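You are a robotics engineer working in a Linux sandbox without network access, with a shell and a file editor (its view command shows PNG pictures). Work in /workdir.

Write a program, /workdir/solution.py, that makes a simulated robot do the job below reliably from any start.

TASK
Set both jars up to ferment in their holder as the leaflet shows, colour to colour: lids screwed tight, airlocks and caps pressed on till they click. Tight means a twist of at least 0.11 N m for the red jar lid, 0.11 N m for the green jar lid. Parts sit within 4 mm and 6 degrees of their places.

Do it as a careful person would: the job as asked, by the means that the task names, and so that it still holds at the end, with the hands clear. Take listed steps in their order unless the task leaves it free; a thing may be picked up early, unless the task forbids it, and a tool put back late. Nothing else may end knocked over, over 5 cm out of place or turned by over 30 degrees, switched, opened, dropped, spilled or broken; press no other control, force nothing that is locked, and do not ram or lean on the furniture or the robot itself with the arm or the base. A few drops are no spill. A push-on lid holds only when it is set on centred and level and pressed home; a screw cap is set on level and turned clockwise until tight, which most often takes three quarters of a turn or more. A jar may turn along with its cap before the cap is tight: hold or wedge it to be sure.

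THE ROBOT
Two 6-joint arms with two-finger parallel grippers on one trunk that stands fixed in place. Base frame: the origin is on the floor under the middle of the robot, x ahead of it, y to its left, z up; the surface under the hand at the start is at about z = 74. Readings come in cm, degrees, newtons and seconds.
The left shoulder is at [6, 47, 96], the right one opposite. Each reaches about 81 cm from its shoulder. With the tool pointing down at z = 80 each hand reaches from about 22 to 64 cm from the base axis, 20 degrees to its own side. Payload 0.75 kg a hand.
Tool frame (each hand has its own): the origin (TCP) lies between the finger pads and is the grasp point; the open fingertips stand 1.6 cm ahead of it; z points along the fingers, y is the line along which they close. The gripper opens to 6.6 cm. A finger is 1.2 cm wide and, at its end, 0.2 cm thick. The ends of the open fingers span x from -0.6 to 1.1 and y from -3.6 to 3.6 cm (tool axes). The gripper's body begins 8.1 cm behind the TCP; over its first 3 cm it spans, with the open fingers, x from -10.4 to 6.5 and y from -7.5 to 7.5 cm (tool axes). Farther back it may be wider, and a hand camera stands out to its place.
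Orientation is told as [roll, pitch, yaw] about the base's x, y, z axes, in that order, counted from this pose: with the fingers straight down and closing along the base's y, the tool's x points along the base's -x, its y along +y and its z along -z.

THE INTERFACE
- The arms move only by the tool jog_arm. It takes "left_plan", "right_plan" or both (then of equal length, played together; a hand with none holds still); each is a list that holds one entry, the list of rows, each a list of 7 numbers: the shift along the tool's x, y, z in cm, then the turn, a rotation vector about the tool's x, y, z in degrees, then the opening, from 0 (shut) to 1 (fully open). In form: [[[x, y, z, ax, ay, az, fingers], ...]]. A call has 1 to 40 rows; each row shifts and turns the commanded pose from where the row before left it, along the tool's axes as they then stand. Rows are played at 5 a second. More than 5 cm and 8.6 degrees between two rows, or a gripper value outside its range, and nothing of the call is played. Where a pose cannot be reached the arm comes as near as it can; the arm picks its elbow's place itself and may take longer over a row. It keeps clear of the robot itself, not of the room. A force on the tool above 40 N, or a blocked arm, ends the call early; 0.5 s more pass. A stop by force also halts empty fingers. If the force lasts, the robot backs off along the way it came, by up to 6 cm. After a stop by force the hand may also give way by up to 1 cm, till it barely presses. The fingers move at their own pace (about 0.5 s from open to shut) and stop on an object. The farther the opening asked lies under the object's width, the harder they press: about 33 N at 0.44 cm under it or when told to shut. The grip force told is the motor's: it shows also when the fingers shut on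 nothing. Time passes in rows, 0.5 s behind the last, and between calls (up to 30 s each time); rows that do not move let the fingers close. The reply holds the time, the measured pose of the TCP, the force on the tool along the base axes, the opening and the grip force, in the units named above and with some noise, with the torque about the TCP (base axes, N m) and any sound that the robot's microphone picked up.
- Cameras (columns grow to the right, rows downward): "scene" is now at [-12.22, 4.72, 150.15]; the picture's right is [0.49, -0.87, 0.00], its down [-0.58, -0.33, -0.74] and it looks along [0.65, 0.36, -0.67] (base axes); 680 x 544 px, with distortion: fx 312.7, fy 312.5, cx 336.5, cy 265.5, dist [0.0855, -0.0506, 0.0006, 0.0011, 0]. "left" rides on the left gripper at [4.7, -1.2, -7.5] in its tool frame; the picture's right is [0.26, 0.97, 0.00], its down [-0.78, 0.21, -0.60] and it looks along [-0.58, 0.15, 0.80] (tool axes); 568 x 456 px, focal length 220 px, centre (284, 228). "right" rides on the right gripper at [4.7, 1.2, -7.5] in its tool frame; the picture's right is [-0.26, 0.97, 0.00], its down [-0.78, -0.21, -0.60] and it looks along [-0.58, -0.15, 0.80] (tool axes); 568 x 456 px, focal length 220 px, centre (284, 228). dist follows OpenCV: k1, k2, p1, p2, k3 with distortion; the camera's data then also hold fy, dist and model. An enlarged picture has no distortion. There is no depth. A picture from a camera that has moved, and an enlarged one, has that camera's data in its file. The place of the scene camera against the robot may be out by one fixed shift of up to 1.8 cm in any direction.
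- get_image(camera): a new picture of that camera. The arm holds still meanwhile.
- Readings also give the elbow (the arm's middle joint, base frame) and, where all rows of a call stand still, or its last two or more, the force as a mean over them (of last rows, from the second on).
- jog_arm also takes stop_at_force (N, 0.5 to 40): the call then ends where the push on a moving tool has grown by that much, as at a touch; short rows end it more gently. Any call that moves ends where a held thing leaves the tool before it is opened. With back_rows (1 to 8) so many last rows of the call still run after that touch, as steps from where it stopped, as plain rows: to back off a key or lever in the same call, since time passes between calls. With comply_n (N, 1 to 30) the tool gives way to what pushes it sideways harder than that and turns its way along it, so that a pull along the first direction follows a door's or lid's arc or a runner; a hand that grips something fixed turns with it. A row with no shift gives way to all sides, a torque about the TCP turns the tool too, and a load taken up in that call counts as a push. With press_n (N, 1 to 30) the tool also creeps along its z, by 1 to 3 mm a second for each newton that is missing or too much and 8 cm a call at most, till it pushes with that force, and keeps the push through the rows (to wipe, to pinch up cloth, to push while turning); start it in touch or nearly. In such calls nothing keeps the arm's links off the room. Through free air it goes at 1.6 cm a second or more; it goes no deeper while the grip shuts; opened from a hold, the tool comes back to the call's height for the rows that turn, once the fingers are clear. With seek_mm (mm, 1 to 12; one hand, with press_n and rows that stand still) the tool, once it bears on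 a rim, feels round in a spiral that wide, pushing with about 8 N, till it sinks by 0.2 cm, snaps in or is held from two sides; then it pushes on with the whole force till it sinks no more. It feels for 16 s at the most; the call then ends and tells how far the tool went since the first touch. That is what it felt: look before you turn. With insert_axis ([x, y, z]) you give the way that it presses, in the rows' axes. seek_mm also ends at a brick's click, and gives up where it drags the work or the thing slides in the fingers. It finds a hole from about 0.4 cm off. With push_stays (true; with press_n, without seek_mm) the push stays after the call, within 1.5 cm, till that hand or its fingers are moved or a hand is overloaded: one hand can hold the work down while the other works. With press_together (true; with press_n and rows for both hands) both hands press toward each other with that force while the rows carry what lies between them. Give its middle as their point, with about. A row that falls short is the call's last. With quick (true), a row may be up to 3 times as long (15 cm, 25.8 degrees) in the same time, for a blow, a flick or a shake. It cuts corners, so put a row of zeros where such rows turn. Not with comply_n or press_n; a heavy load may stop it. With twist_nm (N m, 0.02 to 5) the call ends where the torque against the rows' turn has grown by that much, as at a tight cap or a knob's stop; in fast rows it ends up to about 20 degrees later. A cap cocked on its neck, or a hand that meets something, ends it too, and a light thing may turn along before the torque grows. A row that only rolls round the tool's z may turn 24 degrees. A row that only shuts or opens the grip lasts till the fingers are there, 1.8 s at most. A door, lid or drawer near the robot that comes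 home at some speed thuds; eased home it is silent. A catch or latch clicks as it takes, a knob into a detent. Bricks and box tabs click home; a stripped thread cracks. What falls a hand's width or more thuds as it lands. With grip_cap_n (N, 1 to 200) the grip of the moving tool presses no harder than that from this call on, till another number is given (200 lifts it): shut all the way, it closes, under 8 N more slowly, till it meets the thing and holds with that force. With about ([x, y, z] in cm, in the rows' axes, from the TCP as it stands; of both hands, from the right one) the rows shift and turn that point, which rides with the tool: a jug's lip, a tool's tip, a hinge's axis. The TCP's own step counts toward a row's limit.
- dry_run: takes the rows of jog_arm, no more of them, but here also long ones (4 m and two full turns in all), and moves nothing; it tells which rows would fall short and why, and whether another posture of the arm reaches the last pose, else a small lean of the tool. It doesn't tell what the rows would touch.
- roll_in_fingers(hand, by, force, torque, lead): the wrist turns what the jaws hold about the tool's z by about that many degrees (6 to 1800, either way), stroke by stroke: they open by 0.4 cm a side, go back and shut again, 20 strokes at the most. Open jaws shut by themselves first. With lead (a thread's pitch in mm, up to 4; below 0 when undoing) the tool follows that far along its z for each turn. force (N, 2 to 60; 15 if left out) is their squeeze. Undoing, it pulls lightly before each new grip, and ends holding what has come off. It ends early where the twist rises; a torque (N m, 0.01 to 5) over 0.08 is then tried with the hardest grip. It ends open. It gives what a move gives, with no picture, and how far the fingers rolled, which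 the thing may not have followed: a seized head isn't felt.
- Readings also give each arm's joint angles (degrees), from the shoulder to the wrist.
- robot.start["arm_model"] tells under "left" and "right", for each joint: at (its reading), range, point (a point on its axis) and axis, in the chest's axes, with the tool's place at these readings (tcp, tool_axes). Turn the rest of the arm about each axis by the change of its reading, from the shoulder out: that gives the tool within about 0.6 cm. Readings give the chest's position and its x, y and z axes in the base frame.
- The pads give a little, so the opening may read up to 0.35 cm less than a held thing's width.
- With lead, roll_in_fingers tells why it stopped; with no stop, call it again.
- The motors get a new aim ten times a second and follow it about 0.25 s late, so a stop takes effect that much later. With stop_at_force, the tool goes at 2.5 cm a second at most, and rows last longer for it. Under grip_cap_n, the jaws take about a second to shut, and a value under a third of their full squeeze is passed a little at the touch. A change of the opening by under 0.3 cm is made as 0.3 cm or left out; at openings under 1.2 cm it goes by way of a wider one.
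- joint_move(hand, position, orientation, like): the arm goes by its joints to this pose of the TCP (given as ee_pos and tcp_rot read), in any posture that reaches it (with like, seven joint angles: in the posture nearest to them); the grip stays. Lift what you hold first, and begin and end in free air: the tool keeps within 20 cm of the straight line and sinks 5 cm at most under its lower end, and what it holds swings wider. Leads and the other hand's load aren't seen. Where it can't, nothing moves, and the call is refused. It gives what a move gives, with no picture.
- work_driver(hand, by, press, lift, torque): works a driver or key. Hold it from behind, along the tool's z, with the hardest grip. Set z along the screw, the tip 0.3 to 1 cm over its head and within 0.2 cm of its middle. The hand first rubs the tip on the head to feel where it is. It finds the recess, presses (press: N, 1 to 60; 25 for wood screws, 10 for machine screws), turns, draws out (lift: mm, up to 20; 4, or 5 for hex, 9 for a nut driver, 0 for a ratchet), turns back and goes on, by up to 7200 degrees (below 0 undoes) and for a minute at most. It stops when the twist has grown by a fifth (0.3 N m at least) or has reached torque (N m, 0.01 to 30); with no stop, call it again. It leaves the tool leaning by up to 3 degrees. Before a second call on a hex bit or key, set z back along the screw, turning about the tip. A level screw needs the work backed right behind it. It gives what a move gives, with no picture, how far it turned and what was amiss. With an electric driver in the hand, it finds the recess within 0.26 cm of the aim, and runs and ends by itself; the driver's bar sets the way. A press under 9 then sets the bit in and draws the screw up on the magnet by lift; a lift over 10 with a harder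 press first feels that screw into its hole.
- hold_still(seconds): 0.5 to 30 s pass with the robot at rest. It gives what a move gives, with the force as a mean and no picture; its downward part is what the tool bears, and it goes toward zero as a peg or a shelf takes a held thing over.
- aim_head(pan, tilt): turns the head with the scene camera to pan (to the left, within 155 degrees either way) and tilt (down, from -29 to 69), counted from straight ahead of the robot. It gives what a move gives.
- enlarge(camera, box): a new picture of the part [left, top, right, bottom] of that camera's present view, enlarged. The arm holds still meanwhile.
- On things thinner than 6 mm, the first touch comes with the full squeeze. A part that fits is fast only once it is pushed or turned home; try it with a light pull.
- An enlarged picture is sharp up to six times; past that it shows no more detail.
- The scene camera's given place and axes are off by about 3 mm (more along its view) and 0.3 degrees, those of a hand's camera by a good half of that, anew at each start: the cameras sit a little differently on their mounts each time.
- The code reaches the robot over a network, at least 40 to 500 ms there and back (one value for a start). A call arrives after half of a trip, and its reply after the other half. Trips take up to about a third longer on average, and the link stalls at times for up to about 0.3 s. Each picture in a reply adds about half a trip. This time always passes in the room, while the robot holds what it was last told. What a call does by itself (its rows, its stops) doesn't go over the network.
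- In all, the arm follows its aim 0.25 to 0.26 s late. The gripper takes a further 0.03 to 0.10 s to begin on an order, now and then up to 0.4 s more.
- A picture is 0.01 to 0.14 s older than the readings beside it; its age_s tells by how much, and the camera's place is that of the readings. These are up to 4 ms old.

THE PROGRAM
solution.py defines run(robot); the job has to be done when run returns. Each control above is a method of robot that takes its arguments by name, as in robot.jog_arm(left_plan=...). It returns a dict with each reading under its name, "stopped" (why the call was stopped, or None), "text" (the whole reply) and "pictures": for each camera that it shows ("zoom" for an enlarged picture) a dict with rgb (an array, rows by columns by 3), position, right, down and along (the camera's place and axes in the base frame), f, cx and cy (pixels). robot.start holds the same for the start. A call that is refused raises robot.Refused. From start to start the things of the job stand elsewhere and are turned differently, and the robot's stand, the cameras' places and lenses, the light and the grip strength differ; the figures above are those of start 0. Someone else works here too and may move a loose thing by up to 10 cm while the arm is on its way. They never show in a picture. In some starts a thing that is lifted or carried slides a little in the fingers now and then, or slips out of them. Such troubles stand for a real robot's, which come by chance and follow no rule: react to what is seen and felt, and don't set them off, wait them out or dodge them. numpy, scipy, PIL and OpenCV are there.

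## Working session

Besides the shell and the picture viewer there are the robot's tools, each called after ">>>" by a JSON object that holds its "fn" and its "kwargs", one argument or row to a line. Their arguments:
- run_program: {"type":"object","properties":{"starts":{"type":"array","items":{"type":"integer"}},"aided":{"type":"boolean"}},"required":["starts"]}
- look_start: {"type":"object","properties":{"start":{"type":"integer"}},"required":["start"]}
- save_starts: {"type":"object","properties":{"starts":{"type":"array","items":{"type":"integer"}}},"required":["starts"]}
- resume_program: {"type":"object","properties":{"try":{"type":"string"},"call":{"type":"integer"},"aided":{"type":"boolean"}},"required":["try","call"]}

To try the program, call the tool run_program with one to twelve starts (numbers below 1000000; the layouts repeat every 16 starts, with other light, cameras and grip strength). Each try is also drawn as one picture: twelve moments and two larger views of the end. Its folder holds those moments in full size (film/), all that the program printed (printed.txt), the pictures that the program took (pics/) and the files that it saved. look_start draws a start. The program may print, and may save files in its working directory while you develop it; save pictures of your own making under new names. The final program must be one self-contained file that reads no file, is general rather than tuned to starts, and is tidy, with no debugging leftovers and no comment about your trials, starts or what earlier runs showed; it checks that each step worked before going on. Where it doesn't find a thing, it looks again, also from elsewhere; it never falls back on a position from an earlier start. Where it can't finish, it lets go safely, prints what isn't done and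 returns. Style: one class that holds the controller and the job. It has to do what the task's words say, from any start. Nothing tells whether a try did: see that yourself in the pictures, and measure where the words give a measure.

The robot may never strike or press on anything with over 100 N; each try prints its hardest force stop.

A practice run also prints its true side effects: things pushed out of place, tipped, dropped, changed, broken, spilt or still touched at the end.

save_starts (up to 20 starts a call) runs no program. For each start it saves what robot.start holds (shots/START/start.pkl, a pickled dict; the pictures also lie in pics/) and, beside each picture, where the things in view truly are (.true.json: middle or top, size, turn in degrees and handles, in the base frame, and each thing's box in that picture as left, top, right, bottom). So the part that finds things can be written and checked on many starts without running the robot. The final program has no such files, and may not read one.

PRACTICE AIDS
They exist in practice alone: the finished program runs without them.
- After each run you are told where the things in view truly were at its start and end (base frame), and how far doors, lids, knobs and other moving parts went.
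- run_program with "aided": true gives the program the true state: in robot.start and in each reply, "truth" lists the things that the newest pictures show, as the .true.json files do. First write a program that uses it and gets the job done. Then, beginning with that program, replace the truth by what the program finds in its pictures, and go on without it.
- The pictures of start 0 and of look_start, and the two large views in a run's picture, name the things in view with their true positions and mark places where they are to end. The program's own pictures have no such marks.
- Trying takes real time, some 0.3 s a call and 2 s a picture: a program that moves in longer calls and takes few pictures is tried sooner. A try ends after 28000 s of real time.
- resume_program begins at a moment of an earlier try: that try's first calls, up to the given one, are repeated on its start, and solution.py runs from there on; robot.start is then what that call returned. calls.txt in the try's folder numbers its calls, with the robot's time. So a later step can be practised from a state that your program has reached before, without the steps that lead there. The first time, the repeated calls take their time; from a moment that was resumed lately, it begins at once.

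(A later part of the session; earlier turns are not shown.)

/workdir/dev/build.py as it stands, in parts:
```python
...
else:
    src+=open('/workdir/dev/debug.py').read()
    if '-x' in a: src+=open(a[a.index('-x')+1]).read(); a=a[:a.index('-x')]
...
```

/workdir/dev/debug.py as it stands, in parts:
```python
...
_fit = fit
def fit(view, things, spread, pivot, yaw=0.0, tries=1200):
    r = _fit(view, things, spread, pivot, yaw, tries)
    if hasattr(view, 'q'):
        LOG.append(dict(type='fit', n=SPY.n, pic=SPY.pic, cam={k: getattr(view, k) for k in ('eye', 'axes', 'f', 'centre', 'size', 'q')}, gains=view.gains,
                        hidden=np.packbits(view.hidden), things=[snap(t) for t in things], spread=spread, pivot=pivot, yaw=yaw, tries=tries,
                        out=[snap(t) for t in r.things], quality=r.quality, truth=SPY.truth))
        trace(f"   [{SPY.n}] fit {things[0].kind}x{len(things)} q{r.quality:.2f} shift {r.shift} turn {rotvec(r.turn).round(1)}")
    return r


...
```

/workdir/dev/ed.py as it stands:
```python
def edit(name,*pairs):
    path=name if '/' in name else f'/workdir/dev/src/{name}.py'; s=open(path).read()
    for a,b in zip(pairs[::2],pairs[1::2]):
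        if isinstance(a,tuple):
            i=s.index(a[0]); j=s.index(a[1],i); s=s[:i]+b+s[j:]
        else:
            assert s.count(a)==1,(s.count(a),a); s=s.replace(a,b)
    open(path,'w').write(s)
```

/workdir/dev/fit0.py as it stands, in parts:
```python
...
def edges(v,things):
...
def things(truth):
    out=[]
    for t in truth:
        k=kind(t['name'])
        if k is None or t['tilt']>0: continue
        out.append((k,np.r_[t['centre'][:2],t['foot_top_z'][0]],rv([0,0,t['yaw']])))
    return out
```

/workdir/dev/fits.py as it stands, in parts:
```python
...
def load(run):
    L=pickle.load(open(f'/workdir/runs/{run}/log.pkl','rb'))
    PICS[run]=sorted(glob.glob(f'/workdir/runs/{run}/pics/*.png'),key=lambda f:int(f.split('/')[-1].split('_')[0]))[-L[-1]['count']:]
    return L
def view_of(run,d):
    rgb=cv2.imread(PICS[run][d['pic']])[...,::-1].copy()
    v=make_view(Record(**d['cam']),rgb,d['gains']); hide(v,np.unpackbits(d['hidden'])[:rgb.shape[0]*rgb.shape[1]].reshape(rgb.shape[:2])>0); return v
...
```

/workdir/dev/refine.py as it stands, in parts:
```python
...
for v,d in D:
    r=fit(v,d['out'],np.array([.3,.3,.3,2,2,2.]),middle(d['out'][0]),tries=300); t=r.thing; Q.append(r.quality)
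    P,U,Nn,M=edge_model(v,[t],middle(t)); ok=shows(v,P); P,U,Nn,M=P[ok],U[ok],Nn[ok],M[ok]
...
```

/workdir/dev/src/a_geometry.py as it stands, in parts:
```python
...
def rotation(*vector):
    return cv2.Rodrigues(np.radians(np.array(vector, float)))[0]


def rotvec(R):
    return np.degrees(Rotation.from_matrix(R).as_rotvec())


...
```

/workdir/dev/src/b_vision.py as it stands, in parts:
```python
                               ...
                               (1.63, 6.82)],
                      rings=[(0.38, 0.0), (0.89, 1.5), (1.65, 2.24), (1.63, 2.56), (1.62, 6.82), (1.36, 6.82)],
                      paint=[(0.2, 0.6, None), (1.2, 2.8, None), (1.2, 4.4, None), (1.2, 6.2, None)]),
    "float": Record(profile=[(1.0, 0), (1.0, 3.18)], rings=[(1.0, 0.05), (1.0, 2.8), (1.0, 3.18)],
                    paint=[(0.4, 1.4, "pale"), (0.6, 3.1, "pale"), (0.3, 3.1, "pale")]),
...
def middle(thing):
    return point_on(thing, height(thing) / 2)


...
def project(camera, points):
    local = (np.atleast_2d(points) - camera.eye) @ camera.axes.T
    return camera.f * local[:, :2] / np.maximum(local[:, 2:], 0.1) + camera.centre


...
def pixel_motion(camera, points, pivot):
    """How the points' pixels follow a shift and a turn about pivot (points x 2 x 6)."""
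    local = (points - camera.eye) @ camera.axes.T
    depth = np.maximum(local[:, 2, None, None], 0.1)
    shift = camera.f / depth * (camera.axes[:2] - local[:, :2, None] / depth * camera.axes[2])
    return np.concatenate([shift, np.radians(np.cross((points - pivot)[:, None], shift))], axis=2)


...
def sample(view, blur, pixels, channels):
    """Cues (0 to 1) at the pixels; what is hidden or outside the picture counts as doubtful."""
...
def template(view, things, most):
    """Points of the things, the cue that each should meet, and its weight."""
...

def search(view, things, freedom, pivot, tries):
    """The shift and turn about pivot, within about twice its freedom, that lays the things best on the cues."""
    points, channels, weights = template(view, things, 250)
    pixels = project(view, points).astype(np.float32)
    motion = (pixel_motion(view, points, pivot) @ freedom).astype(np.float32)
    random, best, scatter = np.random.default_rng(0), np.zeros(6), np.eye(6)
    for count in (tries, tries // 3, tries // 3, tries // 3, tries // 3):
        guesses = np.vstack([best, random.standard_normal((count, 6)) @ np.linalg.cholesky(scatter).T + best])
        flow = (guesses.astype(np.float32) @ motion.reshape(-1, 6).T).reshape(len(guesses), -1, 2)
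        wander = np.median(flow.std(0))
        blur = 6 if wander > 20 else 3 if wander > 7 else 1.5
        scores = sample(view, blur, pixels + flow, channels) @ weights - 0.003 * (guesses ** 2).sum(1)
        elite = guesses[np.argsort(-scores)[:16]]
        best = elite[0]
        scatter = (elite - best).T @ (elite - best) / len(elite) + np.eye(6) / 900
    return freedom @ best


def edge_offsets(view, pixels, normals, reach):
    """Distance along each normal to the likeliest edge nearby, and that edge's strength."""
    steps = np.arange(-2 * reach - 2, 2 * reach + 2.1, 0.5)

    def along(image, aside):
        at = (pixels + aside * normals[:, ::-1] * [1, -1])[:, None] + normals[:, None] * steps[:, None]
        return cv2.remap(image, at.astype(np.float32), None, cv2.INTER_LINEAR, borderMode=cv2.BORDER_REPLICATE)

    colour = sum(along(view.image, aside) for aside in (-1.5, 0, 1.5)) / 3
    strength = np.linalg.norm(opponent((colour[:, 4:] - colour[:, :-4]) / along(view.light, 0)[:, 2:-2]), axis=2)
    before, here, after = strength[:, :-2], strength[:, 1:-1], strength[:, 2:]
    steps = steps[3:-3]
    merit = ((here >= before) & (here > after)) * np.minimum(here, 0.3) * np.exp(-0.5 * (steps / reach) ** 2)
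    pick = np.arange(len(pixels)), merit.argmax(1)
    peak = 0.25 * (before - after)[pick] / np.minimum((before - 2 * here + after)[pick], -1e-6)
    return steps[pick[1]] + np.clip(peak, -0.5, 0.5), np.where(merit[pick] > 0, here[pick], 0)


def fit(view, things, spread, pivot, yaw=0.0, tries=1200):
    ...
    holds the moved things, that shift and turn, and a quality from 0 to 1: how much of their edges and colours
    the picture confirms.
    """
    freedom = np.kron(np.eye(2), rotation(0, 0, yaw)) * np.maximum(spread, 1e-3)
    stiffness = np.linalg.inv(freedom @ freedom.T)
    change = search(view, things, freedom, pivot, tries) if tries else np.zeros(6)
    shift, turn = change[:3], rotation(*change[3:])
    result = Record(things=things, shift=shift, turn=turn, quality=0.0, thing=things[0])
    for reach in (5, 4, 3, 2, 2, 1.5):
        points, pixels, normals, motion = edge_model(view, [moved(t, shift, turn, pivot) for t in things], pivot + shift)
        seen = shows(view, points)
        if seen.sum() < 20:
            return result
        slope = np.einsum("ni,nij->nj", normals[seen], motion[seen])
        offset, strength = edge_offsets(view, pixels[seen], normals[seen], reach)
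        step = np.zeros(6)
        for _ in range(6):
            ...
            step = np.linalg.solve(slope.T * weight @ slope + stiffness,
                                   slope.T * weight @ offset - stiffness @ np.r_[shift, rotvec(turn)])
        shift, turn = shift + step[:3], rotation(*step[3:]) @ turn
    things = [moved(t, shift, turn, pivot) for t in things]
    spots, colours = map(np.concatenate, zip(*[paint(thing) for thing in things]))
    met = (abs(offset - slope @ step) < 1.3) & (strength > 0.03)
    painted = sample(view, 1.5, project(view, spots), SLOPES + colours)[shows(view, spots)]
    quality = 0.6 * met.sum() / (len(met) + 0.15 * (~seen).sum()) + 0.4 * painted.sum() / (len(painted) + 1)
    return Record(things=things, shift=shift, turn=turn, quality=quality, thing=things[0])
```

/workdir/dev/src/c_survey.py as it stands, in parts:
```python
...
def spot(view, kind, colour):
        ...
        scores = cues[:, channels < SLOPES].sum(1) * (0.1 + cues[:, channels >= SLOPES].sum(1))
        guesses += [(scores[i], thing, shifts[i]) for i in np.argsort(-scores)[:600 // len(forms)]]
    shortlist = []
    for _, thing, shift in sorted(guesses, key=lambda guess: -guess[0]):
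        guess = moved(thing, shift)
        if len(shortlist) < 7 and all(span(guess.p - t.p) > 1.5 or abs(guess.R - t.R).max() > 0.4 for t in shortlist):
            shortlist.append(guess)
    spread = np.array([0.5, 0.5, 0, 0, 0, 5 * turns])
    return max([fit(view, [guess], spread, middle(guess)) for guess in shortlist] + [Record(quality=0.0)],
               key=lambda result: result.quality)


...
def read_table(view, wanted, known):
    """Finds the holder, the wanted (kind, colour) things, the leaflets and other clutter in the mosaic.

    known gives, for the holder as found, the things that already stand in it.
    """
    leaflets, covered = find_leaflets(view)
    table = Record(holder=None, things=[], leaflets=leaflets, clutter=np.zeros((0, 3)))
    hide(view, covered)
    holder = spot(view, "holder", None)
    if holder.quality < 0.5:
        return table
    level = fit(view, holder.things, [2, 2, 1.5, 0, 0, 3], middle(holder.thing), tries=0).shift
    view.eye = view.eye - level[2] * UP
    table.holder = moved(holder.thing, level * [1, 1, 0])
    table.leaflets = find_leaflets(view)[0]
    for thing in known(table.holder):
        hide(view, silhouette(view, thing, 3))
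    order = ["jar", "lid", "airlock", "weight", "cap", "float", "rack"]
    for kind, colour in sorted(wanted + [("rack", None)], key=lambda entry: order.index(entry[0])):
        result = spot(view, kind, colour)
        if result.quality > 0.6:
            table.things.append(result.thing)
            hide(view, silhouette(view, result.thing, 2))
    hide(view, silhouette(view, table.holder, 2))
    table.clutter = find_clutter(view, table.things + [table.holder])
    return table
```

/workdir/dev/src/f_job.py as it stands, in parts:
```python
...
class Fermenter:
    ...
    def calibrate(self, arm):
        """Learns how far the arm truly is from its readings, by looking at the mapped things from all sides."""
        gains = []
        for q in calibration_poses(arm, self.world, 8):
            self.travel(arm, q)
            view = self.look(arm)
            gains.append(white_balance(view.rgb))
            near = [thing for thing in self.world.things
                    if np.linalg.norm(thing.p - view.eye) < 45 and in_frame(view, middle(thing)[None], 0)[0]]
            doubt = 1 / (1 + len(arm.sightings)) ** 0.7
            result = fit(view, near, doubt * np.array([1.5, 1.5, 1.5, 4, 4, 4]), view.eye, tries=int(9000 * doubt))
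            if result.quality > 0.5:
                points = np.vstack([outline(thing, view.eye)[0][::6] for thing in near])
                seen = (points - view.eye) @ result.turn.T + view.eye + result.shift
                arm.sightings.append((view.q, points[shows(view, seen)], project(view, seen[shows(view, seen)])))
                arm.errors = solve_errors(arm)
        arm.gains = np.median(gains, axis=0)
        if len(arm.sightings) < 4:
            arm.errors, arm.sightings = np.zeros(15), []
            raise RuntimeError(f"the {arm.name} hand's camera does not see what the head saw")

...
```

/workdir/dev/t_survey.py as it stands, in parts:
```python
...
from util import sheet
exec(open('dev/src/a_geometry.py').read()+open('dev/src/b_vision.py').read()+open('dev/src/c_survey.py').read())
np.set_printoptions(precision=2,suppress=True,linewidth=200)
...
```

View /workdir/pics/a.png

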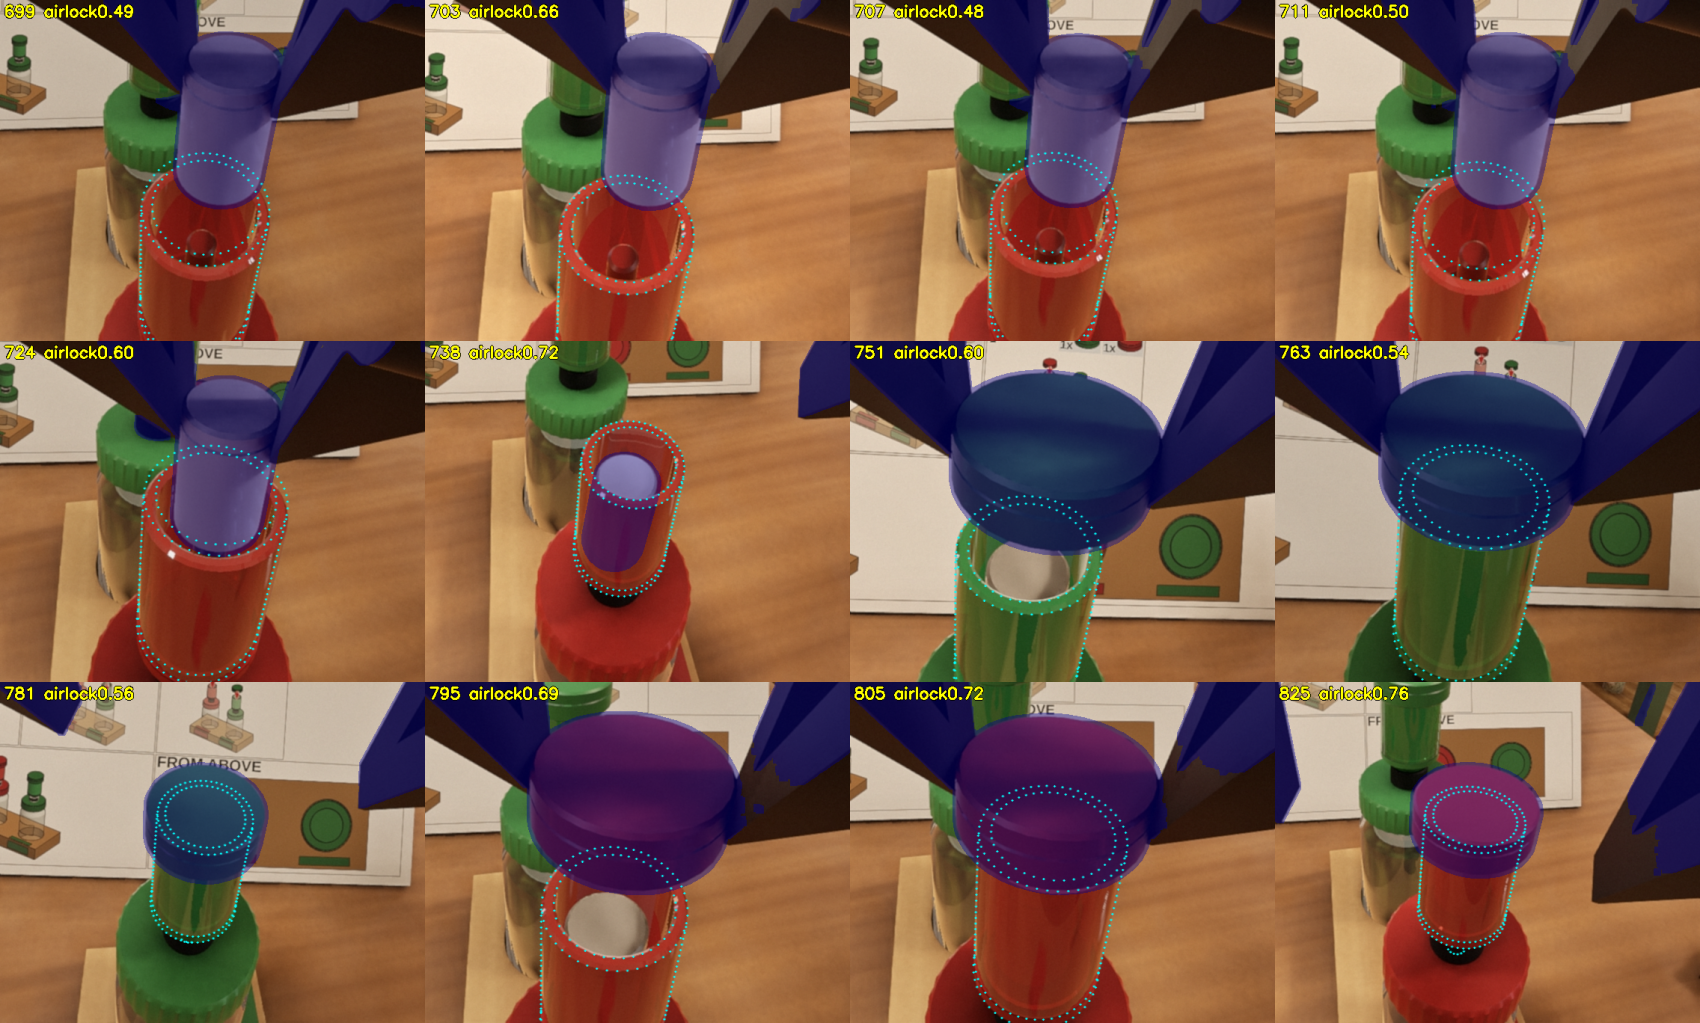

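```bash
cd /workdir/dev && python3 - <<'E'
from ed import edit
edit('b_vision',
 ('def search(view, things, freedom, pivot, tries):','def edge_offsets'),
'''def search(view, things, freedom, pivot, tries, random):
    """The shift and turn about pivot, within about twice its freedom, that lays the things best on the cues."""
    points, channels, weights = template(view, things, 250)
    pixels = project(view, points).astype(np.float32)
    motion = (pixel_motion(view, points, pivot) @ freedom).astype(np.float32)
    best, scatter = np.zeros(6), np.eye(6)
    for count in (tries, tries // 3, tries // 3, tries // 3, tries // 3):
        guesses = np.vstack([best, random.standard_normal((count, 6)) @ np.linalg.cholesky(scatter).T + best])
        flow = (guesses.astype(np.float32) @ motion.reshape(-1, 6).T).reshape(len(guesses), -1, 2)
        wander = np.median(flow.std(0))
        blur = 6 if wander > 20 else 3 if wander > 7 else 1.5
        scores = sample(view, blur, pixels + flow, channels) @ weights - 0.003 * (guesses ** 2).sum(1)
        elite = guesses[np.argsort(-scores)[:16]]
        best = elite[0]
        scatter = (elite - best).T @ (elite - best) / len(elite) + np.eye(6) / 900
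    return freedom @ best


''',
 ('def fit(view, things, spread','    for reach in (5, 4'),
'''def fit(view, things, spread, pivot, yaw=0.0, tries=(1200, 600, 600)):
    """Fits the things, as one body, to the picture: as they stand, and after a search with each number of tries.

    spread says how far they may shift along and turn about (at pivot) the base axes turned by yaw. The result
    holds the moved things, that shift and turn, and a quality from 0 to 1: how much of their edges and colours
    the picture confirms.
    """
    freedom, random = np.kron(np.eye(2), rotation(0, 0, yaw)) * np.maximum(spread, 1e-3), np.random.default_rng(0)
    stiffness = np.linalg.inv(freedom @ freedom.T)
    guesses = [np.zeros(6)] + [search(view, things, freedom, pivot, count, random) for count in tries]
    return max((settle(view, things, guess, stiffness, pivot) for guess in guesses), key=lambda result: result.merit)


def settle(view, things, guess, stiffness, pivot):
    """Draws the things from a guessed shift and turn on to the nearest edges."""
    shift, turn = guess[:3], rotation(*guess[3:])
    result = Record(things=things, shift=shift, turn=turn, quality=0.0, merit=-1.0, thing=things[0])
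''',
'''    return Record(things=things, shift=shift, turn=turn, quality=quality, thing=things[0])''',
'''    change = np.r_[shift, rotvec(turn)]
    return Record(things=things, shift=shift, turn=turn, quality=quality, thing=things[0],
                  merit=quality - 0.004 * change @ stiffness @ change)''',
'(1.0, 0.05), (1.0, 2.8), (1.0, 3.18)]','(1.0, 0.06), (1.01, 2.8), (0.99, 3.18)]','(1.62, 6.82), (1.36, 6.82)','(1.63, 6.82), (1.36, 6.82)')
edit('c_survey','middle(holder.thing), tries=0)','middle(holder.thing), tries=())','fit(view, [guess], spread, middle(guess))','fit(view, [guess], spread, middle(guess), tries=[1200])')
edit('f_job','tries=int(9000 * doubt))','tries=[int(9000 * doubt)] * 2)')
edit('/workdir/dev/debug.py','yaw=0.0, tries=1200):','yaw=0.0, tries=(1200, 600, 600)):')
edit('/workdir/dev/refine.py','tries=300','tries=[300]')
E
cat > refit.py <<'E'
# usage: refit.py RUN 'filter' -> old vs new result of logged fits
from fits import *
import time
run=sys.argv[1]; t0=time.time(); N=0
for i,d in enumerate(x for x in load(run) if x['type']=='fit'):
    n=d['n']; k=d['things'][0].kind
    if not eval(sys.argv[2]): continue
    v=view_of(run,d); t=d['tries']; r=fit(v,d['things'],d['spread'],d['pivot'],d['yaw'],*([t] if not np.isscalar(t) else [])); N+=1
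    o=d['out'][0]; dp=(r.thing.p-o.p)@rotation(0,0,d['yaw']); da=np.degrees(np.arccos(min(1,r.thing.R[:,2]@o.R[:,2])))
    if 'all' in sys.argv or np.linalg.norm(dp)>.05 or da>.7: print(n,k,'q %.2f->%.2f'%(d['quality'],r.quality),'moved',dp,'%.1f deg'%da,'shift',r.shift,rotvec(r.turn).round(1))
print(N,'fits %.1fs'%(time.time()-t0))
E
python3 refit.py 032_start0 'len(d["things"])==1'; python3 refit.py 030_start0 'len(d["things"])==1 and n<446'
```

```text
566 airlock q 0.79->0.82 moved [-0.05  0.05  0.01] 1.3 deg shift [-0.05  0.05  0.04] [0.3 1.1 0. ]
580 float q 0.61->0.68 moved [-0.14 -0.02  0.16] 4.1 deg shift [-0.03  0.02  0.02] [-0.2  0.   0. ]
580 airlock q 0.65->0.65 moved [ 0.01 -0.   -0.05] 0.2 deg shift [ 0.13 -0.04  0.02] [-0.1  0.2  0. ]
584 airlock q 0.65->0.66 moved [ 0.01 -0.   -0.05] 0.1 deg shift [ 0.02  0.01 -0.04] [-0.3  0.2 -0. ]
588 float q 0.58->0.65 moved [-0.13 -0.02  0.14] 4.2 deg shift [-0.01  0.01  0.  ] [-0.1 -0.   0. ]
588 airlock q 0.65->0.64 moved [ 0.01 -0.   -0.05] 0.2 deg shift [ 0.03 -0.01 -0.03] [-0.2  0.2  0. ]
592 airlock q 0.67->0.67 moved [ 0.01  0.   -0.06] 0.1 deg shift [ 0.04 -0.02 -0.06] [-0.3  0.2  0. ]
616 float q 0.65->0.68 moved [-0.14 -0.02  0.13] 4.5 deg shift [ 0.    0.   -0.01] [-0.2  0.   0. ]
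616 airlock q 0.63->0.66 moved [ 0.02 -0.   -0.06] 0.2 deg shift [ 0.02 -0.01 -0.06] [-0.2  0.2  0. ]
620 airlock q 0.66->0.66 moved [ 0.02  0.   -0.06] 0.1 deg shift [ 0.03 -0.   -0.05] [-0.2  0.2 -0. ]
624 float q 0.66->0.71 moved [-0.13 -0.02  0.15] 4.1 deg shift [-0.    0.01  0.  ] [-0.2  0.1  0. ]
624 airlock q 0.65->0.66 moved [ 0.01  0.   -0.06] 0.2 deg shift [ 0.01 -0.01 -0.07] [-0.2  0.2 -0. ]
628 airlock q 0.67->0.67 moved [ 0.01 -0.   -0.06] 0.1 deg shift [ 0.05 -0.01 -0.05] [-0.3  0.2  0. ]
646 float q 0.63->0.69 moved [-0.16 -0.02  0.16] 4.3 deg shift [ 0.02 -0.   -0.01] [-0.2 -0.2 -0. ]
646 airlock q 0.65->0.65 moved [ 0.01 -0.   -0.06] 0.2 deg shift [ 0.03  0.02 -0.04] [-0.2  0.2  0. ]
650 airlock q 0.67->0.66 moved [ 0.01 -0.   -0.05] 0.2 deg shift [ 0.03 -0.03 -0.05] [-0.3  0.2  0. ]
654 float q 0.58->0.68 moved [-0.14 -0.02  0.16] 4.0 deg shift [-0.01  0.01  0.  ] [-0.2  0.  -0. ]
654 airlock q 0.66->0.66 moved [ 0.01  0.   -0.06] 0.2 deg shift [ 0.02  0.01 -0.08] [-0.1  0.2 -0. ]
658 airlock q 0.67->0.66 moved [ 0.01 -0.   -0.05] 0.1 deg shift [ 0.04 -0.03 -0.05] [-0.2  0.2 -0. ]
673 float q 0.65->0.68 moved [-0.05 -0.01  0.23] 1.9 deg shift [-0.04  0.02  0.04] [ 0.  -0.2 -0. ]
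686 float q 0.60->0.60 moved [ 0.   -0.01 -0.08] 1.9 deg shift [ 0.08 -0.11 -0.12] [-0.8  2.  -0. ]
686 airlock q 0.48->0.62 moved [-0.19  0.09  0.09] 0.9 deg shift [ 0.03 -0.04 -0.06] [-0.2 -0.3 -0. ]
699 float q 0.57->0.65 moved [-0.01 -0.01  0.07] 3.4 deg shift [-0.09  0.07  0.08] [-0.1 -0.3  0. ]
699 airlock q 0.49->0.61 moved [-0.27 -0.07 -0.12] 0.2 deg shift [-0.07 -0.01  0.05] [-0.1  0.2  0. ]
707 airlock q 0.48->0.59 moved [-0.23 -0.09 -0.13] 0.3 deg shift [0.04 0.01 0.02] [-0.4  0.1 -0. ]
711 airlock q 0.50->0.64 moved [-0.17 -0.08 -0.25] 0.4 deg shift [-0.27  0.08 -0.11] [-0.3  0.3 -0. ]
738 float q 0.56->0.49 moved [ 0.25 -0.35  0.25] 3.7 deg shift [0.04 0.01 0.05] [ 0.1  1.4 -0. ]
738 airlock q 0.72->0.70 moved [ 0.03  0.01 -0.07] 0.3 deg shift [-0.2   0.05 -0.24] [-0.2 -0.3 -0. ]
825 airlock q 0.76->0.76 moved [-0.11  0.06  0.18] 0.3 deg shift [ 0.05 -0.02  0.07] [-0.2  0.1  0. ]
78 fits 17.1s
40 jar q 0.75->0.78 moved [ 0.03  0.03 -0.03] 0.0 deg shift [ 0.08  0.03 -0.04] [-0.  0.  0.]
49 jar q 0.71->0.74 moved [ 0.08 -0.12 -0.02] 0.4 deg shift [-0.   -0.02 -0.05] [ 0.1  0.4 -0. ]
58 jar q 0.70->0.70 moved [ 0.06  0.01 -0.01] 0.1 deg shift [-0.05 -0.02  0.01] [-0.1  0.1  0. ]
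77 jar q 0.68->0.68 moved [ 0.07 -0.04 -0.04] 0.2 deg shift [ 0.15 -0.01  0.  ] [0.2 0.7 0. ]
99 jar q 0.77->0.78 moved [ 0.06  0.01 -0.01] 0.1 deg shift [ 0.02 -0.02 -0.  ] [ 0.  -0.1 -0. ]
120 jar q 0.76->0.80 moved [-0.06  0.3   0.07] 1.1 deg shift [ 0.08 -0.12 -0.02] [ 0.5  0.6 -0. ]
133 weight q 0.73->0.85 moved [-0.01  0.   -0.05] 1.2 deg shift [0.   0.02 0.05] [ 0.5 -0.7 -0. ]
137 weight q 0.74->0.85 moved [-0.02 -0.   -0.07] 1.6 deg shift [ 0.03 -0.01 -0.05] [0.5 0.9 0. ]
145 weight q 0.73->0.84 moved [ 0.   -0.   -0.14] 2.3 deg shift [ 0.04 -0.02 -0.07] [0.7 1.6 0. ]
171 jar q 0.77->0.78 moved [ 0.07 -0.02 -0.04] 0.2 deg shift [ 0.07 -0.02  0.01] [ 0.1  0.7 -0. ]
189 weight q 0.75->0.84 moved [-0.01  0.   -0.07] 1.4 deg shift [ 0.02 -0.02 -0.04] [-0.  -0.1  0. ]
197 weight q 0.75->0.83 moved [-0.   -0.01 -0.11] 1.9 deg shift [ 0.03 -0.03 -0.07] [1.  1.1 0. ]
220 jar q 0.81->0.83 moved [ 0.05 -0.05 -0.04] 0.2 deg shift [0.   0.02 0.03] [0.5 0.7 0. ]
299 jar q 0.41->0.42 moved [ 0.03 -0.07  0.  ] 0.1 deg shift [-0.28  0.18  0.02] [-0.2 -0.1  0. ]
371 jar q 0.30->0.38 moved [0.   0.09 0.  ] 0.0 deg shift [ 0.04  0.03 -0.  ] [-0.  0.  0.]
60 fits 12.5s
```

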